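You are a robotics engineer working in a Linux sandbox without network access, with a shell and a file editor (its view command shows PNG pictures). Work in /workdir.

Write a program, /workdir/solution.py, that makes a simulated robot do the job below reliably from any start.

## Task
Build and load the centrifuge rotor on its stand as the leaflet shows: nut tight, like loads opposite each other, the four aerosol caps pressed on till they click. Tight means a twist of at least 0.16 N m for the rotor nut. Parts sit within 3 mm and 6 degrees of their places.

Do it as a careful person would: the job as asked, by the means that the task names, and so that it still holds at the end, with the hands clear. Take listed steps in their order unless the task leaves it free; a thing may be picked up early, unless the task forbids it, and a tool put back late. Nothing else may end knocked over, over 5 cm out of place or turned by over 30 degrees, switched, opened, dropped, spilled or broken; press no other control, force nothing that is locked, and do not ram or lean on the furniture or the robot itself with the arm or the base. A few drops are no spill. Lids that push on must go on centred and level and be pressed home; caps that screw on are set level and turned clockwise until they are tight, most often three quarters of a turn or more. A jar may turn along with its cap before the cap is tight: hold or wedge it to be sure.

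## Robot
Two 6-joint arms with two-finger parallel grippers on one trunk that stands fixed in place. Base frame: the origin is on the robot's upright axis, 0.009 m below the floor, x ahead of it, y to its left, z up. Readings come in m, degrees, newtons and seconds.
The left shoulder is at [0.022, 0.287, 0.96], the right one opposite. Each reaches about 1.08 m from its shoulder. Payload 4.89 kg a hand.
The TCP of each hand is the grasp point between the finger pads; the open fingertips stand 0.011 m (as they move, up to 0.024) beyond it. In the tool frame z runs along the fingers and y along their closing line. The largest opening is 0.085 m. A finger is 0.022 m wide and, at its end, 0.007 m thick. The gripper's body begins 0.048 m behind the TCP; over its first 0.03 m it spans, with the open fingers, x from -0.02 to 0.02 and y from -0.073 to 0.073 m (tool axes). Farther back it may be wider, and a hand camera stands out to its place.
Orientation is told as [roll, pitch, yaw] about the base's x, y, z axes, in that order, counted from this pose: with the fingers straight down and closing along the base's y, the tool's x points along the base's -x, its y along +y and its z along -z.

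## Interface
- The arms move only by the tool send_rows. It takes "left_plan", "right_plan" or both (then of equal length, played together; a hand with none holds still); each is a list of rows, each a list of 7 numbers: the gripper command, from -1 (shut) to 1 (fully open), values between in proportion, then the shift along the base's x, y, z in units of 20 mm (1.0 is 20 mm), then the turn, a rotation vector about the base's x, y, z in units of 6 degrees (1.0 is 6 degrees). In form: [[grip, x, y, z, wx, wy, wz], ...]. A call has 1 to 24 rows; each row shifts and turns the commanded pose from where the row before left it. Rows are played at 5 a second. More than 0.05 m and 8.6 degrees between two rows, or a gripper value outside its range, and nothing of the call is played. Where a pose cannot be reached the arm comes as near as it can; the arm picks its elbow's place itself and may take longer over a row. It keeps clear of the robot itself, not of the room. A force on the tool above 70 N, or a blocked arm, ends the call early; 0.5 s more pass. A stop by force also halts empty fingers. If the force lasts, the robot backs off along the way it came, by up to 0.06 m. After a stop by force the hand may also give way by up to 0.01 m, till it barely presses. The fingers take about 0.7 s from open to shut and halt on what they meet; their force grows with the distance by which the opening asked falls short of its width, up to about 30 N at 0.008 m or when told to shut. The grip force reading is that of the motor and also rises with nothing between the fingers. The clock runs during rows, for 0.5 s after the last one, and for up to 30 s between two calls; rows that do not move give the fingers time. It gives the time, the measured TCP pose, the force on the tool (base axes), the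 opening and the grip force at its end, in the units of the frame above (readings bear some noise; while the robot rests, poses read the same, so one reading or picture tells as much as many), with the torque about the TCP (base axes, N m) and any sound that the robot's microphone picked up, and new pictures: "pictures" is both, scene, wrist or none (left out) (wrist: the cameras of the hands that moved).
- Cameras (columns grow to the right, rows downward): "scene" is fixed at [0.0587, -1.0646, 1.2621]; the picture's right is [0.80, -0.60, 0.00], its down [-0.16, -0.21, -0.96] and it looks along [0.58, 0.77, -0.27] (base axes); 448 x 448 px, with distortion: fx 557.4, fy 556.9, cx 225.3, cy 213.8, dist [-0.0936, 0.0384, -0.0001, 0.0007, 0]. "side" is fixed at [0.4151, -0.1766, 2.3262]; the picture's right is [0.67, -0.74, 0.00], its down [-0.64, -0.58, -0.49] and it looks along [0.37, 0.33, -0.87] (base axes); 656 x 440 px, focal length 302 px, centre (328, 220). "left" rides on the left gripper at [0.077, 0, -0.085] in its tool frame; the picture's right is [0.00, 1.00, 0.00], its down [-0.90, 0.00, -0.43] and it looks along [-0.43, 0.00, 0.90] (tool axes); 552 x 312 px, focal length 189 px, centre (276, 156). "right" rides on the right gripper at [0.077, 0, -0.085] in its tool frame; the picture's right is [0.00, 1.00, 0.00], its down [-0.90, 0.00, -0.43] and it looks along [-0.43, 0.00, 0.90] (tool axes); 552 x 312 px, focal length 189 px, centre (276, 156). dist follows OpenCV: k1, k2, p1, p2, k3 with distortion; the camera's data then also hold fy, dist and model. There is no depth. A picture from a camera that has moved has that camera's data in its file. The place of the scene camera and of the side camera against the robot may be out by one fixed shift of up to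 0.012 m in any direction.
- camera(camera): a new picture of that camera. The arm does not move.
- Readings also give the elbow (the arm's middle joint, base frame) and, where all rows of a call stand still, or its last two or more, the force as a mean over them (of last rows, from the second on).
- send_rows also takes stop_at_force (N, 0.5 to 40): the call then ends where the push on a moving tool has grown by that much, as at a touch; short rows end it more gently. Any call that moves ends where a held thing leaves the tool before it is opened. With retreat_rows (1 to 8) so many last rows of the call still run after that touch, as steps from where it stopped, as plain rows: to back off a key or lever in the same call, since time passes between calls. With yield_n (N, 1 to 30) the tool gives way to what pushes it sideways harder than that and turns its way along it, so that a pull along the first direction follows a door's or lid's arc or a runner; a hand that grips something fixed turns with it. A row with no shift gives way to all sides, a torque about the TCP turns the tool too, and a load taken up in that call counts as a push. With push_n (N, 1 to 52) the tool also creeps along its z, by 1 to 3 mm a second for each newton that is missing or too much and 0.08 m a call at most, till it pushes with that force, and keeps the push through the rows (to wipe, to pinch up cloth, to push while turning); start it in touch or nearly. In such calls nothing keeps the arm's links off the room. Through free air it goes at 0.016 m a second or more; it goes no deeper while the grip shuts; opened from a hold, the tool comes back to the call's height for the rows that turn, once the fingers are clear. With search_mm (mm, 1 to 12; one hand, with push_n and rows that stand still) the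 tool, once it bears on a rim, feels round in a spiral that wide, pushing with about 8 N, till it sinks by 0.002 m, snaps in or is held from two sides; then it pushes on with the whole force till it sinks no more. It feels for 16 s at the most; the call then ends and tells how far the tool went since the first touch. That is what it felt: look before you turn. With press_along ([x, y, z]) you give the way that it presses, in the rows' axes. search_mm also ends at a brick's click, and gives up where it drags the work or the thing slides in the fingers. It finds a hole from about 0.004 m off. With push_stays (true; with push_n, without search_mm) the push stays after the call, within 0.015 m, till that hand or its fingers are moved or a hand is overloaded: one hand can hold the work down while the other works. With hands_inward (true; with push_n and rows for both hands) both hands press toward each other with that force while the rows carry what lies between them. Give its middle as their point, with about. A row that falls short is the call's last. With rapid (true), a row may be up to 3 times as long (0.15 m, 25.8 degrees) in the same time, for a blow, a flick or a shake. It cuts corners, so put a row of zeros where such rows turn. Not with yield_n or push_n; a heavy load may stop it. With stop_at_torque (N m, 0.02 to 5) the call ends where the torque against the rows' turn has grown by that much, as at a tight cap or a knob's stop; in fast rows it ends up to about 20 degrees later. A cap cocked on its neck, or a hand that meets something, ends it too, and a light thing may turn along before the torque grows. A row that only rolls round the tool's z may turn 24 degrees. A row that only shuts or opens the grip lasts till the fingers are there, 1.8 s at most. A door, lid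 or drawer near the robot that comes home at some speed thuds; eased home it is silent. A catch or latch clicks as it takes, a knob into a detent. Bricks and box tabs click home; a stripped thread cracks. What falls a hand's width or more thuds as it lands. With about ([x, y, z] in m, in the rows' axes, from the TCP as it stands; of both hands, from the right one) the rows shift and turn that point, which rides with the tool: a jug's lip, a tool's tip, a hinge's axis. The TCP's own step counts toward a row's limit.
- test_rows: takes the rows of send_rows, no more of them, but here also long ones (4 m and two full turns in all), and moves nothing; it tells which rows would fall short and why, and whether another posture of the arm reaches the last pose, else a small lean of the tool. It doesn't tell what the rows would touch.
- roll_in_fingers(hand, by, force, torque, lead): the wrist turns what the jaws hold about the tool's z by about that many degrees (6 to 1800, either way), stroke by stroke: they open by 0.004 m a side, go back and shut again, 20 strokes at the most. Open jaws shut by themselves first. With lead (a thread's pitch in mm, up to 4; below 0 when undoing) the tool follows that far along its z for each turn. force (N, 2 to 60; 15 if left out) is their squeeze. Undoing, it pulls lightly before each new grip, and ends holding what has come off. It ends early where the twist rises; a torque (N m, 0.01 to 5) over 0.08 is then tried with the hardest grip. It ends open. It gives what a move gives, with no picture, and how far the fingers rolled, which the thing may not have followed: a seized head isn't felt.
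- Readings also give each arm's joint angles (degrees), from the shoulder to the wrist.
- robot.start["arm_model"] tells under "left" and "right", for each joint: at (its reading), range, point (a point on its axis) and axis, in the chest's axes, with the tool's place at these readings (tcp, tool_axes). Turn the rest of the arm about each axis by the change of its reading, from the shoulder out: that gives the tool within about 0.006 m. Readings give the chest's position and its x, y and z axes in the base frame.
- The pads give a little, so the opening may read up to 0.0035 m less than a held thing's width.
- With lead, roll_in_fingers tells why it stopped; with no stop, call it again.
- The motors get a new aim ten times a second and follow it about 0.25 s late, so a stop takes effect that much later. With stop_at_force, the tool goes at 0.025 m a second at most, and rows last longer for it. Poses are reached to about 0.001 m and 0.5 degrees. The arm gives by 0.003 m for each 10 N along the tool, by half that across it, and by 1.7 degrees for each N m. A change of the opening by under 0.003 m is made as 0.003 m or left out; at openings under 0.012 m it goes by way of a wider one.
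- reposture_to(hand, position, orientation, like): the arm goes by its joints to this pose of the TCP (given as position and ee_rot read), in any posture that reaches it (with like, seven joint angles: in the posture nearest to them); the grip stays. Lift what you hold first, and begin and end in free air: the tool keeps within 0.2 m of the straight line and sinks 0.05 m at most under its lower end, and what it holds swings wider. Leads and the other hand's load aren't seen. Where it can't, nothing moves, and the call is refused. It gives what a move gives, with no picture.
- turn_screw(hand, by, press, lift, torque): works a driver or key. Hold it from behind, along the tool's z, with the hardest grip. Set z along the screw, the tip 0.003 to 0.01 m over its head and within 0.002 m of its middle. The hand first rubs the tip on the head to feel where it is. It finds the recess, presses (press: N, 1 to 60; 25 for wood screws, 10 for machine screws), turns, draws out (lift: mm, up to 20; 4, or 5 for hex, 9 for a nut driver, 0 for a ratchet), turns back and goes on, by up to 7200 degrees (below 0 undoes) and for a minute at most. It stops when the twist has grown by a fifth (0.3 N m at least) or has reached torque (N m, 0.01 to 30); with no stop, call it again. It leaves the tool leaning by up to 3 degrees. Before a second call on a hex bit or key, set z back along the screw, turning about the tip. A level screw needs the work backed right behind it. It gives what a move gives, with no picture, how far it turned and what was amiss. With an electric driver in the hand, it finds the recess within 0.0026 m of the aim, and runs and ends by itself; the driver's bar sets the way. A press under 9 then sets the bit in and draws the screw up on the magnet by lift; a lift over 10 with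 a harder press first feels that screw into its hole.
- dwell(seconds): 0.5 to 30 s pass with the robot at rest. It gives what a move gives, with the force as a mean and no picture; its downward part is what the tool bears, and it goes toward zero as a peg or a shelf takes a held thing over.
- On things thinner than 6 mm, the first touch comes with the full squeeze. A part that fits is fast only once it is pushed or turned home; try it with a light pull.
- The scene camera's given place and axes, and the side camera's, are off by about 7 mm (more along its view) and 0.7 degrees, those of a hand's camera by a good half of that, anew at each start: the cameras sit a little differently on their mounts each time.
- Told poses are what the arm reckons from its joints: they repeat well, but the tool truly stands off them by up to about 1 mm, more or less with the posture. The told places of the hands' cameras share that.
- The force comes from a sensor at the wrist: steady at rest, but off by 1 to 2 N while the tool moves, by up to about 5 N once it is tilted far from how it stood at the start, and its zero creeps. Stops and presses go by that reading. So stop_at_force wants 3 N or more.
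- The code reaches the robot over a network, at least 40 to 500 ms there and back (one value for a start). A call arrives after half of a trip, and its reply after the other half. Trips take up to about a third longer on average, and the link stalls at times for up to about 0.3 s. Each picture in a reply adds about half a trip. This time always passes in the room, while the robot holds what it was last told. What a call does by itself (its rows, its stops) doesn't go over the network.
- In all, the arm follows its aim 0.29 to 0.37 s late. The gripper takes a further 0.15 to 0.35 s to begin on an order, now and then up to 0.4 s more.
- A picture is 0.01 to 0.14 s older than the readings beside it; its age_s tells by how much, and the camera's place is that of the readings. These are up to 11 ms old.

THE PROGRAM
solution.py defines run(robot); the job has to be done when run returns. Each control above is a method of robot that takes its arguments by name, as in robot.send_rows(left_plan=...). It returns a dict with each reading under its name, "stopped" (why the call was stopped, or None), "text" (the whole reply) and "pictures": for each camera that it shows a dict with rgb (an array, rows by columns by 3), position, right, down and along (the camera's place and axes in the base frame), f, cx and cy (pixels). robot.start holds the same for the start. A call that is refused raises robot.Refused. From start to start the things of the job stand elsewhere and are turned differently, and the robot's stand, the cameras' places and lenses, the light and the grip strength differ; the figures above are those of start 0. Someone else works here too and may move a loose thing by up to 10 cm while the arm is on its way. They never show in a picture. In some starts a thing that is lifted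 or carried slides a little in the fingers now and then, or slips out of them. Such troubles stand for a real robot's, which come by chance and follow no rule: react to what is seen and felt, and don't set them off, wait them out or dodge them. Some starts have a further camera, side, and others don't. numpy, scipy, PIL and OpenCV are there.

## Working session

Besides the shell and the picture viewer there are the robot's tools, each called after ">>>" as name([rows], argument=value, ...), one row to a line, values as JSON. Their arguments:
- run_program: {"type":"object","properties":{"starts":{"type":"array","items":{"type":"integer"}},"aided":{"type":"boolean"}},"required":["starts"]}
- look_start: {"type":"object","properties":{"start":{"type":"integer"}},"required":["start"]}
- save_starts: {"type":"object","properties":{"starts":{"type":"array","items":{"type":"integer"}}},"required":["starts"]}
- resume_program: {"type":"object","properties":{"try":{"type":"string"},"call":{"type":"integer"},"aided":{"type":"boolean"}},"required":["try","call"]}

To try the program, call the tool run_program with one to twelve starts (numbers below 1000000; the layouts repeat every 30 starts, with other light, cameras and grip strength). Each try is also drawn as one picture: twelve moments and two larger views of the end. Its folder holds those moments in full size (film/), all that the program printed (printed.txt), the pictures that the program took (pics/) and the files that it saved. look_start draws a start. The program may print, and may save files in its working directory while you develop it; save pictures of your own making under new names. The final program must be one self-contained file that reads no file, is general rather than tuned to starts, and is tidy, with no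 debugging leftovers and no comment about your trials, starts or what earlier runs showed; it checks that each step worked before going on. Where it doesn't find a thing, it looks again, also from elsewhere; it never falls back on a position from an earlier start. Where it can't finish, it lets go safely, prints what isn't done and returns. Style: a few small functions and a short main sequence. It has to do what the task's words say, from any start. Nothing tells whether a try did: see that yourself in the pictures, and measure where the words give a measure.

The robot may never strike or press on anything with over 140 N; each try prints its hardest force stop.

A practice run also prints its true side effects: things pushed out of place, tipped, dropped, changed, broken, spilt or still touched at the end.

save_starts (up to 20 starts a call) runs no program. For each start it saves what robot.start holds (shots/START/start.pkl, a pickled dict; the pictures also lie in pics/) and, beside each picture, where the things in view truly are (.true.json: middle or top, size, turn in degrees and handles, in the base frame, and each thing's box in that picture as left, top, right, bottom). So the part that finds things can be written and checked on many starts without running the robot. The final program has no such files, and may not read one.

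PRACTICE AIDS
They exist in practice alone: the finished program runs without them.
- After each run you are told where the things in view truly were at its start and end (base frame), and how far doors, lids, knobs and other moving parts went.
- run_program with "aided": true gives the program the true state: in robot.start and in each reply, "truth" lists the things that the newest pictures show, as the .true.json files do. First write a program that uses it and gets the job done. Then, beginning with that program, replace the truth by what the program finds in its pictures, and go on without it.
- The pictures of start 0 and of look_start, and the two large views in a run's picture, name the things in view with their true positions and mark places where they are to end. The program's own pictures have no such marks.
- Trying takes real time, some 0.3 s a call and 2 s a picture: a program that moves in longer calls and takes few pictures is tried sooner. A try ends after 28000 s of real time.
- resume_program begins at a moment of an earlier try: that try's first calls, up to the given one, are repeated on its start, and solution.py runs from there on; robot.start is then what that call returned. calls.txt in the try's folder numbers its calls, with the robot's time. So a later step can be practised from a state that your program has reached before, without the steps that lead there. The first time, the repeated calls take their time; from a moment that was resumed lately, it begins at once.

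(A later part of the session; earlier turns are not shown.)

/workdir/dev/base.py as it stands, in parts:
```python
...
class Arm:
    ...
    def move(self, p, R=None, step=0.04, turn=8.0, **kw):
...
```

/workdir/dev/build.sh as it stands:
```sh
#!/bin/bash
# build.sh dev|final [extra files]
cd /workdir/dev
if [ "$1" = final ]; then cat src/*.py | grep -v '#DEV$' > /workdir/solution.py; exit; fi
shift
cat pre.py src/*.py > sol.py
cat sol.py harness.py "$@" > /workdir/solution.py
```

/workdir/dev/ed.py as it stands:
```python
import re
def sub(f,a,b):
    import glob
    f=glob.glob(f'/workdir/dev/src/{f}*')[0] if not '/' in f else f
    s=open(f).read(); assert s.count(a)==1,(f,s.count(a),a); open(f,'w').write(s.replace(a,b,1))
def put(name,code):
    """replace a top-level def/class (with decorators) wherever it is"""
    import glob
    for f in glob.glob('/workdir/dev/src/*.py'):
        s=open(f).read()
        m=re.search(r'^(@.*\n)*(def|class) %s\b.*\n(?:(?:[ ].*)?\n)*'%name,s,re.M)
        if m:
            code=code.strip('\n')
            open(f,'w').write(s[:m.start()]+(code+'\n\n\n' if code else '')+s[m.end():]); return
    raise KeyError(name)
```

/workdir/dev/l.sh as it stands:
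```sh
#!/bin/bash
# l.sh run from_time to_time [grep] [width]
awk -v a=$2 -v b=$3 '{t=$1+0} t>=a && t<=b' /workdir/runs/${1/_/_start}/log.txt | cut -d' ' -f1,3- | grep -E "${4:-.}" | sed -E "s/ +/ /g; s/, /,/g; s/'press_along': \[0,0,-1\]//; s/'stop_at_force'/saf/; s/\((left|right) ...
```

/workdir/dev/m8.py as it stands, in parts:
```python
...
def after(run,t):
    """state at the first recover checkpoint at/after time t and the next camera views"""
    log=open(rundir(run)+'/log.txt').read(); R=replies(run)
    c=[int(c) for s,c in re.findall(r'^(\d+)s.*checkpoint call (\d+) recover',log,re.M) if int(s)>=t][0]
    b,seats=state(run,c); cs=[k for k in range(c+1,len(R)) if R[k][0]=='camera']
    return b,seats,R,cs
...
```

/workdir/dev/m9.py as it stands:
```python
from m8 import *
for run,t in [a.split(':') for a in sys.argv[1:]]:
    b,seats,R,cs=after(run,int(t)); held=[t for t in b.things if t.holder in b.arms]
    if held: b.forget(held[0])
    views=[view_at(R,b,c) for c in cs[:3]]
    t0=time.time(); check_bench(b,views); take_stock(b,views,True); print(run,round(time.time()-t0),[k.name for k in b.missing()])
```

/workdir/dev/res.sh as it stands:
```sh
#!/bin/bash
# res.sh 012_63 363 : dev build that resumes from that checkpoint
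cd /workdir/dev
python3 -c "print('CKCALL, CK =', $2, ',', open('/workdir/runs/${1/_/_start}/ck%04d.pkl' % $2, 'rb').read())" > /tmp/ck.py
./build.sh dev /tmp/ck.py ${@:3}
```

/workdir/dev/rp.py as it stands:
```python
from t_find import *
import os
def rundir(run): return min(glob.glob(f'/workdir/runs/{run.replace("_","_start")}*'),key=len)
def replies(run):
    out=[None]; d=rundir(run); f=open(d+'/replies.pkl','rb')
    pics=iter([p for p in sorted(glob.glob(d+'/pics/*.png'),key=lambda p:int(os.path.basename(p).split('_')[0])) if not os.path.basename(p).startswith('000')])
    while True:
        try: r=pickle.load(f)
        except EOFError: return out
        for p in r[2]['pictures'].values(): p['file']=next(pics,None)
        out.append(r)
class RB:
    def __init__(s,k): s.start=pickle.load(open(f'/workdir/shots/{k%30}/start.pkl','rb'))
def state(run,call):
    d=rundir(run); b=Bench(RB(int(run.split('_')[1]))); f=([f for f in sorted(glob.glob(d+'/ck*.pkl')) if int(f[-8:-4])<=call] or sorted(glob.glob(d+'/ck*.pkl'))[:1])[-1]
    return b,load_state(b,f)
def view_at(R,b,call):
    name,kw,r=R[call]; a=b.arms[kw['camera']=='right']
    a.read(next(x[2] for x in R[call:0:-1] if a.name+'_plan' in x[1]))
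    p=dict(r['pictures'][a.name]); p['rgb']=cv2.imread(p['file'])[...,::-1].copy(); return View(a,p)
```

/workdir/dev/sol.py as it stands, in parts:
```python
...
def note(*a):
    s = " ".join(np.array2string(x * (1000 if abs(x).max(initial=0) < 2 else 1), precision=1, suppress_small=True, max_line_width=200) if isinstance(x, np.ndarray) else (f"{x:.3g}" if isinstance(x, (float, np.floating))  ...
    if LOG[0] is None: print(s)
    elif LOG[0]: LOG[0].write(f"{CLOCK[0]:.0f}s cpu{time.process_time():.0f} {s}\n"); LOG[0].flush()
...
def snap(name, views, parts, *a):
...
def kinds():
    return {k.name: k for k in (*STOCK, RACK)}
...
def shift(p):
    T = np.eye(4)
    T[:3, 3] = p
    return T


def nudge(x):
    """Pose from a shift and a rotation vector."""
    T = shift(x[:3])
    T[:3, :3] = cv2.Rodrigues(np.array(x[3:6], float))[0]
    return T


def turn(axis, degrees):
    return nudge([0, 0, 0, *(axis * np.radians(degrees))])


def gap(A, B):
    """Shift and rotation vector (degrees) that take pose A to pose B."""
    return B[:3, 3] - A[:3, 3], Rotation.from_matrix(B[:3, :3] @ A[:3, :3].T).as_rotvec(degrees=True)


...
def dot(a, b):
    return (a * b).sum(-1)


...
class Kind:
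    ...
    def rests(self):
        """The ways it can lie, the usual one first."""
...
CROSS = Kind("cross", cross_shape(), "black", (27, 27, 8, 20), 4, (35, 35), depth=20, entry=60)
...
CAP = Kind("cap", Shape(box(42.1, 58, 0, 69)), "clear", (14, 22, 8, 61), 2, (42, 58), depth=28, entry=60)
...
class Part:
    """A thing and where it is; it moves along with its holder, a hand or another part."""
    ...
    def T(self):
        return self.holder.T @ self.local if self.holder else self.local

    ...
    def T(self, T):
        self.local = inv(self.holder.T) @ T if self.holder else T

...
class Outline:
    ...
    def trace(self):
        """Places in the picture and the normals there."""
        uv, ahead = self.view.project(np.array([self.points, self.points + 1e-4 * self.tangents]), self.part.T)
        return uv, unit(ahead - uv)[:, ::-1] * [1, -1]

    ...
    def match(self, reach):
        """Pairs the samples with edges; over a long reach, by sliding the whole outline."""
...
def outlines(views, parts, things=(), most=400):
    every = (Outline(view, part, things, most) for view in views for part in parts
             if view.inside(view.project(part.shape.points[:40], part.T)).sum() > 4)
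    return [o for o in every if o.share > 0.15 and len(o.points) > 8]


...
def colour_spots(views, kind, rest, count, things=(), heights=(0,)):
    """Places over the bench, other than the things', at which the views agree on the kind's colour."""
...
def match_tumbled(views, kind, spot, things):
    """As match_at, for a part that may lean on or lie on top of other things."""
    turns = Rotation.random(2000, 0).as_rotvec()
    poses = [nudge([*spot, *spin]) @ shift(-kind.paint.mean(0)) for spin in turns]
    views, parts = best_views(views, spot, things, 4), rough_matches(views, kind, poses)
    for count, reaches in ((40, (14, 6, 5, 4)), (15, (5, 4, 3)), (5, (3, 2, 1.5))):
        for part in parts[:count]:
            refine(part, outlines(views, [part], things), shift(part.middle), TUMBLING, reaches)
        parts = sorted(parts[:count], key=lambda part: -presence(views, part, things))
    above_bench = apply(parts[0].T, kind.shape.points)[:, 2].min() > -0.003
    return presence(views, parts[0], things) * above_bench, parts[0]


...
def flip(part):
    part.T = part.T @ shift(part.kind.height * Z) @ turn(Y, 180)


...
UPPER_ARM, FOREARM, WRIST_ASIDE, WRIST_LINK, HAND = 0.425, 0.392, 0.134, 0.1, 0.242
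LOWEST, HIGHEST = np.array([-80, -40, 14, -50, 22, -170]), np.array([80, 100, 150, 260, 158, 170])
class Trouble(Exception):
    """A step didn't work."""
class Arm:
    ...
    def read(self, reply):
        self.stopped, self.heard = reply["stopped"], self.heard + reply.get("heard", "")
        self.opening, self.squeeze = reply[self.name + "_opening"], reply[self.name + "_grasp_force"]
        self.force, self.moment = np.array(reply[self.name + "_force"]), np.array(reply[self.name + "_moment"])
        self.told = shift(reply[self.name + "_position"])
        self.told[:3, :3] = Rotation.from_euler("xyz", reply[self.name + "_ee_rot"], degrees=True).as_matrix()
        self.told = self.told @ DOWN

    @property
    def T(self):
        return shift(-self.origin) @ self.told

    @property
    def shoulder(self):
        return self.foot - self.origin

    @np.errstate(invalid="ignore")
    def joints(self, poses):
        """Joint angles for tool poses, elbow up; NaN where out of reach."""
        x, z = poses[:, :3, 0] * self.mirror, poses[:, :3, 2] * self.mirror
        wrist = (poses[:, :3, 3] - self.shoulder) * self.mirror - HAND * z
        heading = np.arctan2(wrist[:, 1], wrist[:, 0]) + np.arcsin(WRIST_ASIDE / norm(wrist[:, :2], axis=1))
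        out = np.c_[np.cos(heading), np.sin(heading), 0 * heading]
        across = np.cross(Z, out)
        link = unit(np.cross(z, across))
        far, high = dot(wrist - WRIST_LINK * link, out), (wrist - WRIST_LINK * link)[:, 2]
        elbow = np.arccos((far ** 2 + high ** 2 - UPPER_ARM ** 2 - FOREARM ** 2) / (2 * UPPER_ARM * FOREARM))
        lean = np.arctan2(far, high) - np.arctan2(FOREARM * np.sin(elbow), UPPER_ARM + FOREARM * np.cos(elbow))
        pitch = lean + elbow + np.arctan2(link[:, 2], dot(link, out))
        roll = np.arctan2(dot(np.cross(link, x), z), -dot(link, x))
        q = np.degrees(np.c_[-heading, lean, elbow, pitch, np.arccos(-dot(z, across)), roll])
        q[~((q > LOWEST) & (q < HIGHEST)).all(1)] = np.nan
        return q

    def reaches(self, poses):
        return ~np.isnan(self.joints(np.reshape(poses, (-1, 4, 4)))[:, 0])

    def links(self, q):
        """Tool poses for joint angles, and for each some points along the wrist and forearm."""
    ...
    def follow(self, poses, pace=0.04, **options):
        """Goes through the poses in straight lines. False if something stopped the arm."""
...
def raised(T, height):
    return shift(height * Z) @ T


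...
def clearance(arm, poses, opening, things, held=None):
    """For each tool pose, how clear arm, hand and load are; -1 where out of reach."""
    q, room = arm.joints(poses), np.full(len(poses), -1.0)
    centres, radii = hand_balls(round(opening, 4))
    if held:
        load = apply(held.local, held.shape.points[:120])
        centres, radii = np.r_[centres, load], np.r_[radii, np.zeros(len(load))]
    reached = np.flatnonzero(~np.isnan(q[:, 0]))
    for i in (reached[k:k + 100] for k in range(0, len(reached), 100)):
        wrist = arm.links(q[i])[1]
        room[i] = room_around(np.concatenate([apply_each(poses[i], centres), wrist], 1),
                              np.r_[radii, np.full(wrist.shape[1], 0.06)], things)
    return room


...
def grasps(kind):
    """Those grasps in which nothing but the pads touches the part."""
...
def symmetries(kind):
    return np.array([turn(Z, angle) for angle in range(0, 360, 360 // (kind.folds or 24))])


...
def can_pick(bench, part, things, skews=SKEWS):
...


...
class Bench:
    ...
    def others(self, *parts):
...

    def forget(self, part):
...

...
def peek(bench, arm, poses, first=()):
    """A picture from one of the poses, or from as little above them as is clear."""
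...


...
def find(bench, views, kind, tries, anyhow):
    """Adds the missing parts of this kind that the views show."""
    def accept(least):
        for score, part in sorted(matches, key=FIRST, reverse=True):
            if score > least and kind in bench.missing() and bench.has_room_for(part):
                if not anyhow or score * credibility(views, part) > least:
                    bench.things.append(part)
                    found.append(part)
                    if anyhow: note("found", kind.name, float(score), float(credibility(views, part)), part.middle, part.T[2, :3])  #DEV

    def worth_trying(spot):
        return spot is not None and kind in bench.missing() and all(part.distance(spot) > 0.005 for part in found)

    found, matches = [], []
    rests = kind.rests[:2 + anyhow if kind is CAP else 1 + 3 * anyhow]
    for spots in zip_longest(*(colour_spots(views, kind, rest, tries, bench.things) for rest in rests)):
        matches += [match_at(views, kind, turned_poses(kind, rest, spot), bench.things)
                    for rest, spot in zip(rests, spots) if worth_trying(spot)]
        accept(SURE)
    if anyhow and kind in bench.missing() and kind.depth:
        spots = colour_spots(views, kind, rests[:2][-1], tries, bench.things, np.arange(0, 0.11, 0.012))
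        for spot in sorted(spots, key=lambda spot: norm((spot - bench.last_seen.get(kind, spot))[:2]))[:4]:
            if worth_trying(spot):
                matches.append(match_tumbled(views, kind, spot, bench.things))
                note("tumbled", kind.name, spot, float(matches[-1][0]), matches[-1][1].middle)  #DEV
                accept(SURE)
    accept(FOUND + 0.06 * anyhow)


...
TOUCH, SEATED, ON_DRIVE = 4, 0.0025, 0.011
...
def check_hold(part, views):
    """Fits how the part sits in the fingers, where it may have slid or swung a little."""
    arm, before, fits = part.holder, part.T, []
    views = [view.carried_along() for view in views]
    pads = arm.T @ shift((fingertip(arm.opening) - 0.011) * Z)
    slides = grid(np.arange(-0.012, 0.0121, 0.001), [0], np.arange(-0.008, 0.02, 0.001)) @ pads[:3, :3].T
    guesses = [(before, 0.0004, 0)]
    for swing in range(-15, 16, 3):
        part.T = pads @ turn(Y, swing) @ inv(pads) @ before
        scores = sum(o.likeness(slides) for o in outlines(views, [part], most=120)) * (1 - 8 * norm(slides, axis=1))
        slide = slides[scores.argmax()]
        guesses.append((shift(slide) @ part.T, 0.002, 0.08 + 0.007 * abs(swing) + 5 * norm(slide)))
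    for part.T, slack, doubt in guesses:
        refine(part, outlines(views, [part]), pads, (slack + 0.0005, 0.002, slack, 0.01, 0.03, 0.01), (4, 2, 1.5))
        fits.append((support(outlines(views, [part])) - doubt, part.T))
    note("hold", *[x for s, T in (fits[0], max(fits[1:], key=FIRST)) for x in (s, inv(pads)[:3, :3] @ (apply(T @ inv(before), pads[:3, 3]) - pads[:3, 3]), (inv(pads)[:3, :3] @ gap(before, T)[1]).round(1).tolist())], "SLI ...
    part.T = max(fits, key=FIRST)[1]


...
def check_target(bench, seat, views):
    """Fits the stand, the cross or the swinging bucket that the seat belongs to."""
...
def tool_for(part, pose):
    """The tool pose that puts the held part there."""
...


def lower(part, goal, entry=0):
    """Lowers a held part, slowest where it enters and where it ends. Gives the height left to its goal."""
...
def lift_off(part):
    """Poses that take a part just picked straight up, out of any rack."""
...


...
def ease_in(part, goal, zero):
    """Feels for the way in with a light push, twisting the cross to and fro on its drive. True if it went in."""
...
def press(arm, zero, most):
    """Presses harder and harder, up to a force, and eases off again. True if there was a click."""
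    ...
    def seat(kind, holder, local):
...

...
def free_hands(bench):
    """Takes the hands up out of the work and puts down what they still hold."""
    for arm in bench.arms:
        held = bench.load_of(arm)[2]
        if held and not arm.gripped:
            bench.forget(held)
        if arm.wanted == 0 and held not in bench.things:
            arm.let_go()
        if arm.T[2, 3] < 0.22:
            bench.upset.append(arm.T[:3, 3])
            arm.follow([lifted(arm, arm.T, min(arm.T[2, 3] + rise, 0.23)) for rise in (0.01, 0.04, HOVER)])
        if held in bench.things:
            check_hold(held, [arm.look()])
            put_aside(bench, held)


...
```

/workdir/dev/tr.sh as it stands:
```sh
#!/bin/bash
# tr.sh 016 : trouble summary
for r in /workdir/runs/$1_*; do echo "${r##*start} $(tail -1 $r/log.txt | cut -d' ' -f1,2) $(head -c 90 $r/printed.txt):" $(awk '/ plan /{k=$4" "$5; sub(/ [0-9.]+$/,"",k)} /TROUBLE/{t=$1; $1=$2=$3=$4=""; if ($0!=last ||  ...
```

View /workdir/view/a.png

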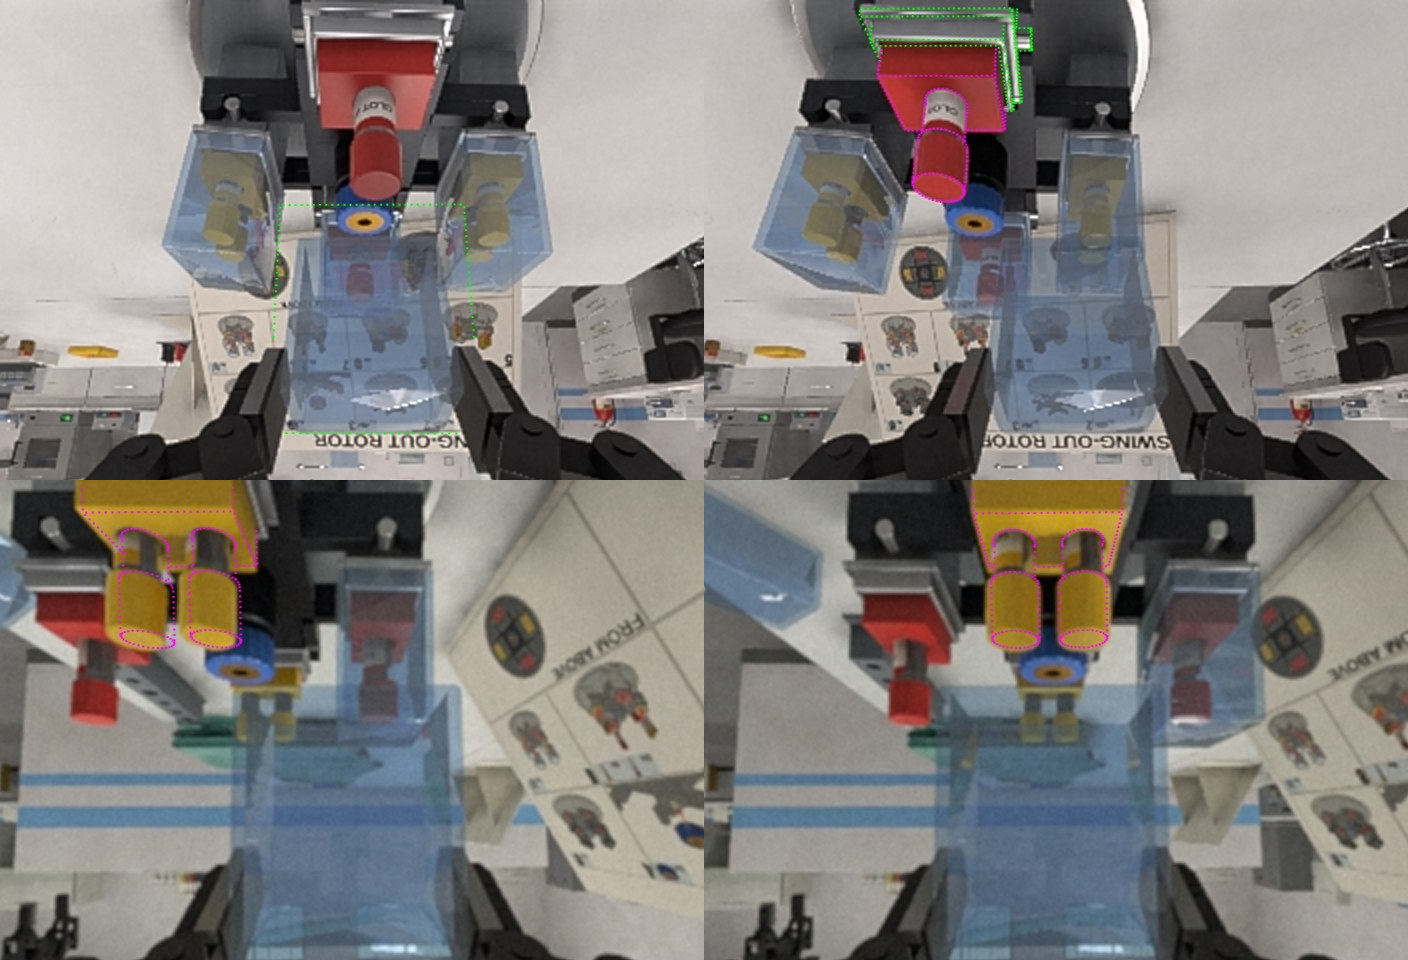

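```bash
cd /workdir/dev; ./l.sh 018_67 105 175 . 170 | head -40; ls /workdir/runs/018_start67/ | head -40 | tr '\n' ' '; python3 -c "
import cv2,numpy as np,glob
f=[f for f in sorted(glob.glob('/workdir/runs/018_start67/snap*.jpg')) if cv2.imread(f).shape[0]>1500][0]
a=cv2.imread(f); print(f,a.shape)
cv2.imwrite('/workdir/view/a.png',np.hstack([a[i*624:i*624+460,300:800] for i in range(3)]))"
```

```text
108s #45 r21 [ 944.5 -188.7 844.3] [-0.2,-9.7,12.8] F [0.0,-0.2,1.1] o 0.0465 0.1 
108s [2] pick cross [0.2 0.2 0. ] [ 0. 0. -30.4] 0.762
110s #47 r1 [ 925.7 -193.7 826.2] [0.0,-9.9,12.8] F [0.1,-1.0,0.7] o 0.0465 0 
113s #48 r1 {saf: 4} [ 925.1 -193.1 790.1] [0.0,-9.8,12.8] F [0.0,-0.7,1.3] o 0.0465 0.2 
113s [3] close [0.6 0.3 0. ] [ 0. 0. -7.9] 0.741
116s #50 r1 [ 925. -193.4 790.3] [0.0,-9.8,12.8] F [-1.0,-1.2,1.4] o 0.0348 42.8 
120s #51 r16 [826.9 82.1 930.6] [0.1,-9.9,22.2] F [-0.3,-1.0,1.4] o 0 35 STOP row 15 : the held thing left the tool
120s !! TROUBLE the part slipped out of the fingers
120s == checkpoint call 51 recover
122s #52 r1 [827. 82. 930.8] [0.1,-9.9,22.2] F [-0.1,-0.7,0.9] o 0.0159 0 
124s #53 r3 [826.7 81.6 970.3] [0.1,-9.9,22.2] F [-0.3,-1.1,0.8] o 0.0159 0.1 
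125s #54 r2 [813.1 72.8 966. ] [0.1,-17.5,33.3] F [0.2,-0.2,1.0] o 0.0852 0 
128s #56 r7 [827.1 63.7 965.7] [0.0,-17.2,83.1] F [0.3,-0.5,-0.6] o 0.0852 0 
133s #58 r13 [811. 89.7 966.4] [0.1,-17.6,-16.8] F [-0.8,-1.4,1.2] o 0.0852 0.1 
133s tumbled cross [825. 25. 110.] 0.355 [823.1 16.8 110. ]
133s tumbled cross [855. 10. 86.] 0 [858.8 -0. 81.3]
133s tumbled cross [925. 40. 14.] 0 [905.9 44. 10.5]
133s tumbled cross [850. -40. 26.] 0 [849.9 -30.6 29.9]
133s [4] again ['cross']
169s #60 r24 [ 524.1 -508.7 1081.7] [-1.4,-0.5,-1.4] F [0.5,-0.9,0.2] o 0.0852 0.2 
171s #61 r2 [ 479.5 -520.3 1070. ] [-0.2,0.0,-0.2] F [0.7,-0.6,-0.1] o 0.0852 0 
173s #62 l9 [738.4 505.7 985.8] [0.0,7.2,9.8] F [-0.3,0.4,0.1] o 0.0852 0 
calls.txt ck0043.pkl ck0051.pkl ck0075.pkl film film.png log.txt pics printed.txt replies.pkl snap001.jpg snap002.jpg snap003.jpg snap004.jpg solution.py /workdir/runs/018_start67/snap004.jpg (1872, 1104, 3)
```

View /workdir/view/a.png

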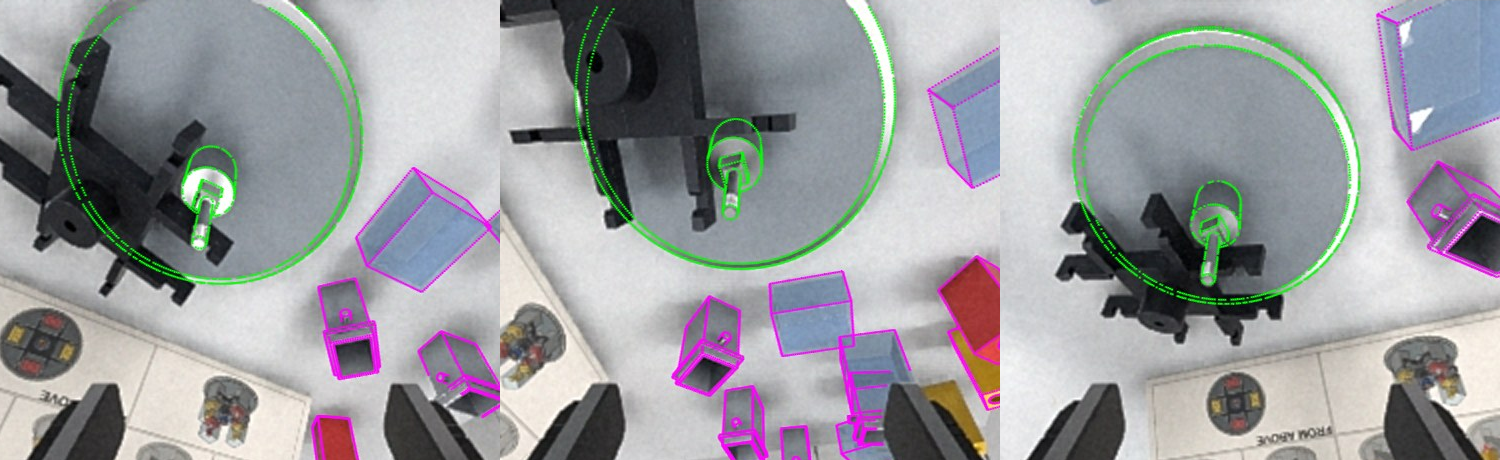

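```bash
cd /workdir/dev; ./l.sh 018_67 175 500 'tumbled|found|TROUBLE|checkp' 170 | head -12; cat m8.py | head -30; cat > q1.py <<'E'
from rp import *
b,seats=state('018_67',75)
c=[t for t in b.things if t.kind is CROSS][0]
print(c.T.round(3), c.middle)
every=grasps(CROSS); tools=c.T@symmetries(CROSS)@np.array([g.T for g in every])[:,None]
tools=tools.reshape(-1,4,4)
for a in b.arms:
    r=clearance(a,tools,0.046,b.others(c)); print(a.name,np.sort(r)[::-1][:5], (r>0).sum())
print(can_pick(b,c,b.things))
E
python3 q1.py
```

```text
191s tumbled cross [860. 75. 98.] 0.365 [862.6 79.9 100. ]
191s tumbled cross [850. 30. 110.] 0.381 [848. 38.2 109.5]
191s tumbled cross [920. 40. 38.] 0 [916.5 46.2 35.1]
191s tumbled cross [900. -20. 26.] 0.594 [882. 1.1 29.5]
191s found cross 0.594 0.955 [882. 1.1 29.5] [-244.6 244.3 -938.4]
191s == checkpoint call 75 cross
191s !! TROUBLE no hand can get at the cross
191s == checkpoint call 75 recover
191s == checkpoint call 75 cross
191s !! TROUBLE no hand can get at the cross
191s == checkpoint call 75 recover
191s == checkpoint call 75 cross
from rp import *
import re
def after(run,t):
    """state at the first recover checkpoint at/after time t and the next camera views"""
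    log=open(rundir(run)+'/log.txt').read(); R=replies(run)
    c=[int(c) for s,c in re.findall(r'^(\d+)s.*checkpoint call (\d+) recover',log,re.M) if int(s)>=t][0]
    b,seats=state(run,c); cs=[k for k in range(c+1,len(R)) if R[k][0]=='camera']
    return b,seats,R,cs
if __name__=='__main__':
  ims=[]
  for run,t in [a.split(':') for a in sys.argv[1:]]:
    b,seats,R,cs=after(run,int(t)); held=[t for t in b.things if t.holder in b.arms][0]; b.forget(held); kind=held.kind
    views=[view_at(R,b,c) for c in cs[:3]]
    t0=time.time(); spots=colour_spots(views,kind,kind.rests[min(1,len(kind.rests)-1)],3,b.things,np.arange(0,0.11,0.012)); print(run,kind.name,time.time()-t0)
    for spot in spots:
        t0=time.time(); s,p=match_tumbled(views,kind,spot,b.things); note('  ',spot,float(s),p.middle,p.T[2,:3],time.time()-t0)
[[-0.055 -0.97  -0.238  0.887]
 [-0.968 -0.006  0.251 -0.005]
 [-0.245  0.244 -0.938  0.051]
 [ 0.     0.     0.     1.   ]] [0.88198668 0.00113461 0.02954069]
left [-0.17051786 -0.17330563 -0.1733354  -0.1814839  -0.19410313] 0
right [-0.21008498 -0.21008498 -1.         -1.         -1.        ] 0
False
```

```bash
cd /workdir/dev; for r in 012 016 018; do ./tr.sh $r | grep SLIP | sed -E 's/cpu[0-9]+//; s/Gave up[^:]*:[^:]*:[^:]*:/FAIL/' | cut -c1-150 | sed "s/^/$r /"; done; cat > q2.py <<'E'
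from m8 import *
b,seats,R,cs=after('018_67',120); held=[t for t in b.things if t.holder in b.arms]; b.forget(held[0])
views=[view_at(R,b,c) for c in cs[:3]]
for v in views: note(v.T[:3,3])
for h in np.arange(0,.11,.012): note(h,*colour_spots(views,CROSS,CROSS.upright,2,b.things,[h]))
E
python3 q2.py
```

```text
012 42 534s  FAIL 429s [bucket] SLIP; 456s [bucket] SLIP; 475s [bucket] moved; 516s [bucket] no hand can get at the bucket;
012 43 1140s  Done.: 536s [red adapter] SLIP;
012 44 1278s  FAIL 462s [bucket] SLIP; 626s [red adapter] moved; 1216s [cap] no hand can get at a cap;
012 45 930s  FAIL 93s [cross] the fingers didn't close on the part; 861s [cap] SLIP; 912s [cap] no hand can get at the cap;
012 63 680s  FAIL 360s [bucket] SLIP; 416s [bucket] moved; 612s [yellow tube] SLIP; 667s [yellow tube] no hand can get at the yellow tube;
016 47 1124s  Done.: 166s [nut] SLIP; 968s [cap] there is no clear way for the arm;
016 48 1072s  Done.: 637s [yellow tube] SLIP;
016 52 1272s  Done.: 155s [nut] SLIP; 587s [red adapter] SLIP; 622s [red adapter] moved;
016 55 1178s  Done.: 970s [cap] SLIP;
018 67 225s  FAIL 120s [cross] SLIP; 191s [cross] no hand can get at the cross;
018 70 1022s  Done.: 403s [bucket] SLIP;
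018 71 1361s  Done.: 99s [cross] gone; 413s [bucket] SLIP; 834s [cap] SLIP; 866s [cap] moved; 1170s [cap] the cap doesn't go in;
018 75 1204s  Done.: 108s [cross] SLIP;
[728.7  16.5 285.6]
[815.6 -36.4 285.2]
[713.2 118.3 285.4]
0 [875. -10.  14.] [1095.   -5.   14.]
0.012 [895. -15.  26.] [1080.   -5.   26.]
0.024 [890. -10.  38.] [1065.   -5.   38.]
0.036 [880.  -5.  50.] [1055.    0.   50.]
0.048 [870.   0.  62.] [1040.    0.   62.]
0.06 [865.   5.  74.] [1025.    0.   74.]
0.072 [855.  10.  86.] [1015.    0.   86.]
0.084 [850.  10.  98.] [995.   5.  98.]
0.096 [845.  15. 110.] [1070.  420.  110.]
0.108 [840.  15. 122.] [720. -35. 122.]
```

```bash
cd /workdir/dev; cat > stats.py <<'E'
import re,glob,sys,collections
S=collections.defaultdict(list)
for run in sys.argv[1:]:
  for f in sorted(glob.glob(f'/workdir/runs/{run}_*/log.txt')):
    for seg in re.split(r'(?= plan )',open(f).read())[1:]:
        m=re.match(r' plan ([a-z ]+) [\d.]+ \w+ \((\d+), (-?\d+), (-?\d+)\).*(True|False)',seg)
        if m[5]=='True' and ' lowered ' in seg:
            seg=seg.split('TROUBLE')[0]
            S[m[1].split()[-1],int(m[3])].append(f"{seg.count(' lowered ')}"+'e'*(' eased ' in seg))
for k in sorted({k[0] for k in S}): print(k,'; '.join(f"{t}: "+' '.join(f'{v}x{n}' for v,n in sorted(collections.Counter(S[k,t]).items())) for kk,t in sorted(S) if kk==k))
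E
python3 stats.py 016 018
```

```text
adapter -50: 1x1; -40: 1x1; -30: 1ex1; 0: 1x18; 10: 1x31 1ex3; 20: 1x15 1ex1; 30: 1x11 1ex2; 40: 1x1 1ex1 5ex1; 50: 1ex1; 60: 1x1
bucket 0: 1x7; 10: 1x43 1ex3; 20: 1x18 1ex1 2ex1; 30: 1x9 1ex1; 40: 1x6 1ex1; 50: 1x1 3ex1
cap -60: 1ex1; -50: 1x7 1ex20 2ex1; -40: 1x1; -30: 1x1; 0: 1x4 2ex1; 10: 1x4 1ex1; 20: 1x3 1ex1; 30: 1x8 1ex7; 40: 1x7 1ex4; 50: 1x5 1ex5 3ex1 5x1; 60: 1x1 1ex5 5ex1
cross 0: 1x1 1ex1; 10: 1x9 1ex5 3ex1; 20: 1x2 1ex2; 30: 1ex1; 40: 1x1
nut 0: 1x7 1ex1; 10: 1x11 1ex2; 20: 1x1; 40: 1x1
tube 0: 1x26 1ex2; 10: 1x61 1ex7; 20: 1x28 1ex1; 30: 1x4 1ex1; 40: 1x2
```

```bash
cd /workdir/dev; cp -r src src_v4; cat > q3.py <<'E'
from m8 import *
def case(run,t):
    log=[l for l in open(rundir(run)+'/log.txt') if re.match(r'\d+s',l) and int(l.split('s')[0])<=t]
    m=[m for l in log if (m:=re.search(r' plan ([a-z ]+) [\d.]+ (\w+) \((\d+), (-?\d+),',l))][-1]
    c=[int(m2[1]) for l in log if (m2:=re.search(r' #(\d+) ',l))][-1]
    b,seats=state(run,c); R=replies(run); cs=[k for k in range(c-4,c+2) if R[k][0]=='camera'][-2:]
    views=[view_at(R,b,k) for k in cs]; kind=kinds()[m[1]]; arm=b.arms[m[2]=='right']
    g=next(g for g in grasps(kind) if round(g.width*1000)==int(m[3]) and g.tilt==int(m[4]))
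    return Part(kind,arm.T@inv(g.T),arm),views
if __name__=='__main__':
  ims=[]
  for run,t in [a.split(':') for a in sys.argv[1:]]:
    p,views=case(run,int(t)); t0=time.time(); print(run,t,end=' '); check_hold(p,views)
    v=views[-1]; im=cv2.resize(v.rgb,None,fx=2,fy=2,interpolation=cv2.INTER_CUBIC)
    for o in outlines([v],[p],most=1000):
        for q in (o.trace()[0]+.5)*2-.5: cv2.circle(im,(int(q[0]*16),int(q[1]*16)),8,(0,255,0),-1,cv2.LINE_AA,4)
    ims.append(im[100:520,400:700])
  print(time.time()-t0); cv2.imwrite('/workdir/view/a.png',np.hstack(ims)[...,::-1])
E
python3 - <<'E'
from ed import *
sub('8_','for swing in range(-15, 16, 3):','for swing in range(-45, 46, 3):')
sub('8_','0.08 + 0.007 * abs(swing) + 5 * norm(slide)','0.08 + 0.02 * abs(swing) ** 0.5 + 5 * norm(slide)')
E
./build.sh dev; python3 q3.py 016_48:905 018_71:918 018_71:1130 018_64:457 016_55:872
```

```text
016_48 905 hold 0.277 [-0.1 -0.2  0.1] [0.0, 0.4, 0.0] 0.617 [-13.4  -0.3   9.1] [0.3, -16.1, -0.2] SLID
018_71 918 hold 0.294 [ 0.1 -0.1  0.1] [0.0, -0.5, -0.0] 0.326 [-13.4  -0.3  13.1] [-0.0, -20.3, 0.2] SLID
018_71 1130 hold 0.461 [-0.7 -0.  -0.1] [-0.1, 0.7, 0.1] 0.501 [-8.1 -0.1 14.2] [-0.2, -20.9, 0.1] SLID
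018_64 457 hold 0.495 [-0.4  0.1 -0. ] [0.0, -0.3, -0.0] 0.701 [4.5 0.1 4.8] [-0.0, -1.6, -0.1] SLID
016_55 872 hold 0.481 [-0.2 -0.4 -0. ] [0.1, -0.9, -0.1] 0.467 [-3.2  0.5  0.4] [-0.1, -1.7, 0.1] 
0.4999878406524658
```

View /workdir/view/a.png

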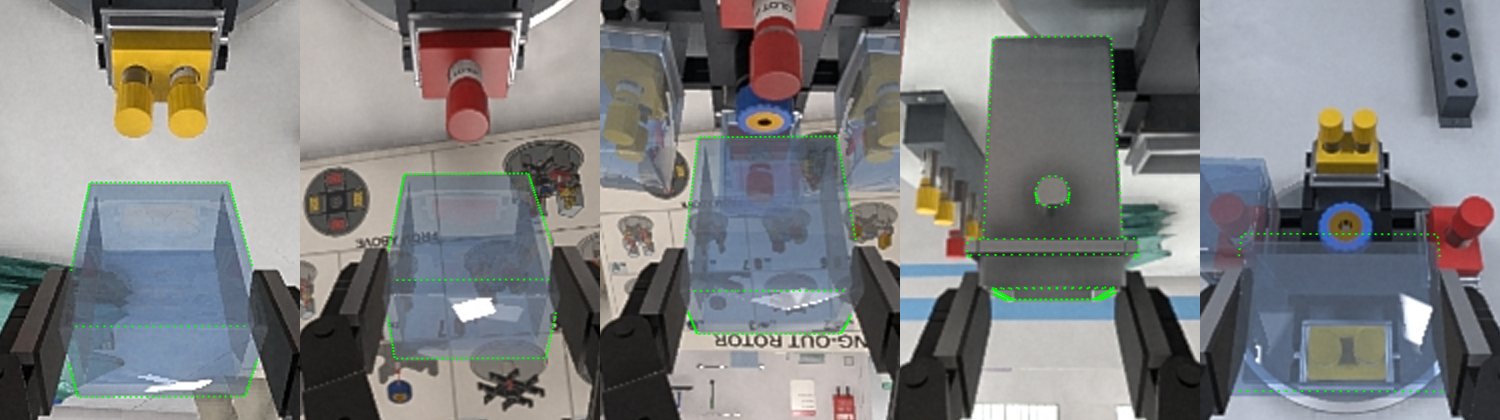

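```bash
cd /workdir/dev; python3 - <<'E'
from ed import *
sub('5_','''    @np.errstate(invalid="ignore")
    def joints(self, poses):
        """Joint angles for tool poses, elbow up; NaN where out of reach."""''','''    def joints(self, poses):
        """Joint angles for tool poses, elbow up."""''')
sub('5_','''        heading = np.arctan2(wrist[:, 1], wrist[:, 0]) + np.arcsin(WRIST_ASIDE / norm(wrist[:, :2], axis=1))
''','''        aside = np.arcsin(np.minimum(WRIST_ASIDE / norm(wrist[:, :2], axis=1), 1))
        heading = np.arctan2(wrist[:, 1], wrist[:, 0]) + aside
''')
sub('5_','''        elbow = np.arccos((far ** 2 + high ** 2 - UPPER_ARM ** 2 - FOREARM ** 2) / (2 * UPPER_ARM * FOREARM))
''','''        stretch = (far ** 2 + high ** 2 - UPPER_ARM ** 2 - FOREARM ** 2) / (2 * UPPER_ARM * FOREARM)
        elbow, yaw = np.arccos(np.clip([stretch, -dot(z, across)], -1, 1))
''')
sub('5_','''        q = np.degrees(np.c_[-heading, lean, elbow, pitch, np.arccos(-dot(z, across)), roll])
        q[~((q > LOWEST) & (q < HIGHEST)).all(1)] = np.nan
        return q

    def reaches(self, poses):
        return ~np.isnan(self.joints(np.reshape(poses, (-1, 4, 4)))[:, 0])
''','''        return np.degrees(np.c_[-heading, lean, elbow, pitch, yaw, roll])

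    def reaches(self, poses):
        q = self.joints(np.reshape(poses, (-1, 4, 4)))
        return ((q > LOWEST) & (q < HIGHEST)).all(1)
''')
sub('6_','reached = np.flatnonzero(~np.isnan(q[:, 0]))','reached = np.flatnonzero(arm.reaches(poses))')
sub('9_','''        if held in bench.things:
            check_hold''','''        if not arm.reaches(arm.T).all():
            arm.follow(arm.links(np.clip(arm.joints(arm.T[None]), LOWEST + 2, HIGHEST - 2))[0], stop_at_force=TOUCH)
        if held in bench.things:
            check_hold''')
sub('4_','''    turns = Rotation.random(2000, 0).as_rotvec()
    poses = [nudge([*spot, *spin]) @ shift(-kind.paint.mean(0)) for spin in turns]
''','''    poses = [nudge([*spot, *spin]) @ shift(-kind.paint.mean(0)) for spin in Rotation.random(2000, 0).as_rotvec()]
    poses = [T for T in poses if kind is not CROSS or T[2, 2] > 0.5]
''')
sub('7_','''        spots = colour_spots(views, kind, rests[:2][-1], tries, bench.things, np.arange(0, 0.11, 0.012))
''','''        heights = np.arange(0, 0.04 if kind is CROSS else 0.11, 0.012)
        spots = colour_spots(views, kind, rests[:2][-1], tries, bench.things, heights)
''')
put('bring','''
def line_up(bench, part, seat, pose, first):
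    """Holds the part in a pose over its seat, and fits both by that picture and one from the side."""
    arm, tool = part.holder, tool_for(part, pose)
    asides = [tool @ shift(side * Y) @ turn(Y, 25 * max(-tool[2, 0], 0)) for side in (0.055, -0.055)]
    views = [peek(bench, arm, asides, first), peek(bench, arm, [tool])]
    check_hold(part, views)
    snap("held", views[-1:], [part])  #DEV
    check_target(bench, seat, views)


def bring(bench, move, seat):
    """Carries the held part over its seat and lowers it in."""
    arm, part, kind = move.arm, move.part, seat.kind
    offset, first, heights = inv(seat.T) @ move.goal, lift_off(part), []
    entry = kind.entry - offset[2, 3]
    for miss in np.array([0 * X, X, -X, 1.5 * Y, -1.5 * Y]) * 0.0008:
        line_up(bench, part, seat, raised(seat.T @ offset, entry + 0.02), first)
        goal, zero, arm.heard = seat.T @ shift(miss) @ offset, arm.force[2], ""
        slide, swing = map(norm, gap(part.T @ move.grasp.T, arm.T))
        room = clearance(arm, tool_for(part, goal)[None], arm.opening, bench.others(part))[0]
        note("room", room * 1000, slide * 1000, swing)  #DEV
        if room < -0.004 or heights and (slide > 0.006 or swing > 8):
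            raise Trouble(f"the {kind.name} has slid too far in the fingers")
        heights.append(lower(part, goal, entry))
        blocked = heights[-1] > (0.02 if kind is CAP else entry + 0.003)
        if heights[-1] < SEATED or not blocked and ease_in(part, goal, zero):
            seat.fast = kind is CAP and press(arm, zero, arm.squeeze)
            return
        if kind is CAP and len(heights) > 1 and min(heights) > 0.045:
            flip(part)
            raise Trouble("the cap's closed end is down")
        first = [raised(tool_for(part, goal), max(entry, heights[-1]) + 0.015)]
    raise Trouble(f"the {kind.name} doesn't go in")
''')
E
./build.sh dev; python3 m9.py 018_67:120 018_75:108; grep -l "" /workdir/runs/01[68]*/log.txt | while read f; do awk -v f=$f '/ plan /{n=0;p=$0} / lowered /{n++; if(n==3) print substr(f,15,11), substr(p,1,70)}' $f; done
```

```text
tumbled cross [845.  20.  50.] 0 [853.6  23.3  56.8]
tumbled cross [880.  -5.  50.] 0.742 [888.4  -5.2  52.3]
found cross 0.742 1 [888.4  -5.2  52.3] [241.3 245.7 938.8]
018_67 16 []
tumbled cross [830. 100.  14.] 0 [842.7 102.4  16.6]
tumbled cross [905. 110.  26.] 0 [914.1 100.5  21.4]
tumbled cross [850.  55.  50.] 0.773 [875.7  55.7  35.9]
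found cross 0.773 1 [875.7  55.7  35.9] [  -0.4    2.8 1000. ]
018_75 25 []
016_start47 73s cpu14 plan cross 3.4 right (35, 10, 0) [ 910.7 -271.4    0. ] [830
016_start66 584s cpu23 plan red adapter 6.47 left (45, 40, 0) [754.1 135.8   0. ] 
018_start60 838s cpu41 plan cap 5.18 left (58, 50, 0) [638.  152.9  21.1] [838.7  
018_start64 437s cpu27 plan bucket 6.18 left (42, 50, 0) [1067.2  197.5    0. ] [8
018_start71 1109s cpu73 plan cap 4.97 left (58, 50, 0) [674.9 265.   21.1] [789.5 
018_start74 908s cpu42 plan cap 5.55 left (58, 60, 0) [757.9 321.   21.1] [902.8  
```

```bash
cd /workdir/dev; ./l.sh 016_66 584 720 'hold|lowered|eased|swing' 130 | head -22; echo; ./l.sh 016_47 73 140 'hold|lowered|eased|target|twisted' 130; ./l.sh 018_64 430 440 checkp; ./l.sh 018_74 900 910 checkp; ./res.sh 018_67 51
```

```text
584s [51] swing [0.6 0.1 0. ] [0.0,-0.1,-0.1] now 0.0821 0.86
599s hold 0.941 [0.2 0.1 0.2] [0.0,0.2,-0.0] 0.861 [0. 0.1 0.4] [0.0,0.4,-0.0] 
599s [56] swing [ 0.3 0.1 -0. ] [-0.0,2.8,-0.1] now 2.85 0.701
605s lowered [-0.8 -0.3 3.6] [-0.1,0.0,0.0]
622s eased [-0.1 1.2 3.2] [-0.5,-2.4,-1.0]
626s hold 0.936 [-0.4 -0.4 0.1] [0.0,-0.0,-0.0] 0.858 [-0.7 -0.4 0.4] [0.0,0.2,-0.0] 
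626s [58] swing [0.5 0.8 0. ] [0.0,-3.5,-0.1] now -0.617 0.707
629s lowered [-0.6 0.1 58.1] [0.2,-0.1,-0.3]
636s eased [-2.1 0.1 3.4] [0.0,-0.2,-0.2]
640s hold 0.943 [0.1 0.1 0.1] [-0.1,0.3,0.0] 0.861 [-0.1 0.1 0.3] [-0.0,0.5,0.0] 
640s [60] swing [-0.7 -0.4 -0.1] [-0.0,-2.8,0.1] now -3.45 0.769
643s lowered [ 0.2 0.6 57.5] [-0.0,0.3,0.1]
653s eased [-1.1 1. 3.6] [0.0,0.5,0.1]
656s hold 0.92 [-0.3 -0.3 -0.2] [0.1,0.6,-0.1] 0.82 [-0.1 -0.3 -0.5] [0.1,0.4,-0.0] 
656s [62] swing [0.1 0.3 0. ] [-0.0,6.9,0.0] now 3.42 0.649
660s lowered [ 0.3 -0.9 41.3] [-0.3,0.2,-0.1]
682s eased [-1.1 -1.1 3.5] [-0.1,-0.7,-0.1]
685s hold 0.654 [-0. -0. 0.] [-0.1,-0.2,0.1] 0.59 [-0.7 0.1 1.1] [0.0,0.5,-0.0] 
685s [64] swing [-0.2 0.9 -0. ] [-0.0,-2.2,0.2] now 1.18 0.669
691s lowered [-0.9 0.7 5.7] [0.2,0.4,0.0]
696s eased [-1.9 1.2 3.9] [0.0,-0.9,0.1]
699s hold 0.929 [0.4 0. 0.1] [0.1,-0.8,-0.1] 0.835 [ 0.7 0. -0.1] [0.1,-1.3,-0.1] 

102s hold 0.751 [ 0.1 -1.1 -0.5] [0.1,-0.2,0.0] 0.679 [ 0.2 -1.2 -1.1] [0.1,-0.3,0.0] 
102s [5] target stand [ 0.4 -0.5 0. ] [0.0,0.0,0.0] 0.798
106s lowered [ 0.4 -0. 38.8] [-0.2,-0.1,-0.2]
111s eased [-0. -0.2 25.5] [-0.2,0.0,-0.2]
116s hold 0.553 [ 0.2 0.1 -0.2] [-0.0,0.2,-0.0] 0.454 [ 0.3 0.1 -0.5] [-0.0,0.1,-0.0] 
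116s [7] target stand [ 0. -0. 0.] [0.0,0.0,0.0] 0.801
120s lowered [ 0.7 0.4 44.1] [0.1,-0.1,0.3]
126s eased [-1. 0.3 30. ] [0.1,0.0,0.3]
131s hold 0.508 [0.9 0.2 0.3] [0.2,-0.4,0.6] 0.664 [0.4 0. 2.9] [0.1,2.1,0.7] SLID
131s [9] target stand [-0.1 0. 0. ] [0.0,0.0,0.0] 0.796
137s lowered [0.4 0.1 3.6] [-0.2,0.1,-0.2]
140s eased [0.4 0.2 1. ] [-0.1,-0.1,-0.2]
437s == checkpoint call 196 bucket
908s == checkpoint call 387 cap
```

>>> resume_program(try="018_start67", call=51)

```text
start 67: the program ran to its end; ended at 1329 s after 404 calls; force stops 0; side effects: none; picture: runs/019_start67/film.png
truly, at the start (base frame, m): rotor stand middle [0.838, 0.054, 0.795], turned -83.0 degrees; rotor cross middle [0.927, -0.193, 0.763], turned 178.0 degrees; rotor bucket middle [0.889, 0.229, 0.777], turned -40.0 degrees; yellow tube adapter middle [0.632, 0.383, 0.782], turned -71.0 degrees; short yellow sample tube middle [0.724, -0.14, 0.786], turned -83.0 degrees; short yellow sample tube middle [0.729, -0.177, 0.786], turned -83.0 degrees; rotor bucket middle [0.875, 0.377, 0.777], turned -171.0 degrees; red tube adapter middle [1.064, 0.37, 0.782], turned -155.0 degrees; long red sample tube middle [0.734, -0.215, 0.799], turned -83.0 degrees; rotor bucket middle [0.717, 0.356, 0.777], turned -94.0 degrees; yellow tube adapter middle [0.616, 0.277, 0.782], turned -64.0 degrees; short yellow sample tube middle [0.738, -0.253, 0.786], turned -83.0 degrees; short yellow sample tube middle [0.743, -0.29, 0.786], turned -83.0 degrees; rotor bucket middle [0.813, 0.478, 0.777], turned 3.0 degrees; red tube adapter middle [0.641, 0.204, 0.782], turned 145.0 degrees; long red sample tube middle [0.747, -0.328, 0.799], turned -83.0 degrees
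truly, at the end (base frame, m): rotor stand middle [0.838, 0.054, 0.795], turned -83.0 degrees; rotor cross middle [0.838, 0.054, 0.813], turned 98.0 degrees; rotor bucket middle [0.977, 0.225, 0.777], turned -44.0 degrees; yellow tube adapter middle [0.632, 0.383, 0.782], turned -71.0 degrees; short yellow sample tube middle [0.724, -0.14, 0.786], turned -83.0 degrees; short yellow sample tube middle [0.729, -0.177, 0.786], turned -83.0 degrees; rotor bucket middle [0.828, 0.125, 0.791], turned 98.0 degrees; red tube adapter middle [1.064, 0.37, 0.782], turned -155.0 degrees; long red sample tube middle [0.734, -0.215, 0.799], turned -83.0 degrees; rotor bucket middle [0.848, -0.017, 0.791], turned -82.0 degrees; yellow tube adapter middle [0.616, 0.277, 0.782], turned -64.0 degrees; short yellow sample tube middle [0.738, -0.253, 0.786], turned -83.0 degrees; short yellow sample tube middle [0.743, -0.29, 0.786], turned -83.0 degrees; rotor bucket middle [0.909, 0.065, 0.791], turned 8.0 degrees; red tube adapter middle [0.641, 0.204, 0.782], turned 145.0 degrees; long red sample tube middle [0.747, -0.328, 0.799], turned -83.0 degrees
Gave up: the fingers met something on their way down. Not done: bucket, yellow adapter, yellow adapter, red adapter, red adapter, red tube, yellow tube, yellow tube, yellow tube, yellow tube, red tube, cap, cap, cap, cap, levelling
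```

```bash
cd /workdir/dev; ./tr.sh 019 | cut -c1-400; ./l.sh 019_67 300 1400 'plan|TROUBLE|found|STOP' 170 | awk '/TROUBLE/{n++} n<4' | tail -22
```

```text
67 1328s cpu377 Gave up: the fingers met something on their way down. Not done: bucket, yellow adapter, ye: 120s [] resumed; 279s [cross] SLIP; 554s [cross] no cross is to be seen; 1032s [bucket] moved; 1060s [bucket] SLIP; 1176s [bucket] the fingers met something on their way down;
554s !! TROUBLE no cross is to be seen
729s found cross 0.759 1 [862.8 91.6 95.2] [-547.7 -551.5 629.2]
729s plan cross 4.14 left (35,30,0) [853.9 76.1 80.7] [837.8 54.7 50. ] True
773s #234 l16 {saf: 4} [833.7 58.4 865.9] [0.0,-29.9,-37.2] F [0.8,-1.2,-4.7] o 0.0348 43.4 STOP row 9 : touch
805s plan nut 3.54 left (33,10,0) [677.2 -87.8 0. ] [838. 54.9 103.5] True
829s #250 l9 {saf: 4} [836.3 55.1 871.3] [-0.3,-10.8,-22.0] F [0.7,-0.3,0.3] o 0.0333 41 STOP row 9 : touch
1000s #293 l24 {'stop_at_torque': 0.12} [837.9 54.5 866.6] [-0.2,0.1,25.7] F [-1.4,-0.7,-0.2] o 0.0333 43.2 STOP row 18 : the torque grew by the amount asked
1012s #297 l24 {'stop_at_torque': 0.25} [838.2 54.4 865.3] [0.0,-0.1,142.7] F [-0.4,0.2,-0.8] o 0.0336 43.3 STOP row 7 : the torque grew by the amount asked
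1020s #301 l24 {'stop_at_torque': 0.25} [838.2 54.4 865.6] [-0.1,0.0,150.1] F [0.7,0.1,-0.8] o 0.0339 43.4 STOP row 3 : the torque grew by the amount asked
1026s plan bucket 3.86 left (58,10,0) [874.6 377.4 0. ] [909.2 64.4 16.1] True
1032s !! TROUBLE a part is no longer where it was
1045s found bucket 0.636 1 [965.2 233.3 37. ] [ -0. 0. -1000.]
1045s plan bucket 3.86 left (58,10,0) [874.7 377.5 -0. ] [909.2 64.4 16.1] True
1060s #322 l14 [874. 374.3 929. ] [0.2,-10.1,9.0] F [-0.2,-0.6,-0.9] o 0.0471 0 STOP row 6 : the held thing left the tool
1060s !! TROUBLE the part slipped out of the fingers
1073s found bucket 0.74 1 [864.9 433.7 32.2] [ 0. 981.6 190.8]
1073s plan bucket 3.91 left (58,10,0) [813.6 478. 0. ] [909.2 64.4 16.1] True
1104s plan bucket 3.77 left (42,10,0) [717.1 356. 0. ] [847.5 -16.4 16.1] True
1134s plan bucket 4.81 left (42,40,0) [872.8 398.3 25.1] [828.2 126. 16.1] True
1166s plan bucket 11.3 left (51,-140,0) [965.2 233.3 74. ] [845. 421.9 17.6] False
1176s #376 l1 {saf: 4} [955.7 241.2 809.4] [0.1,-40.1,-40.1] F [0.6,-1.0,0.0] o 0.0621 0 STOP row 1 : touch
```

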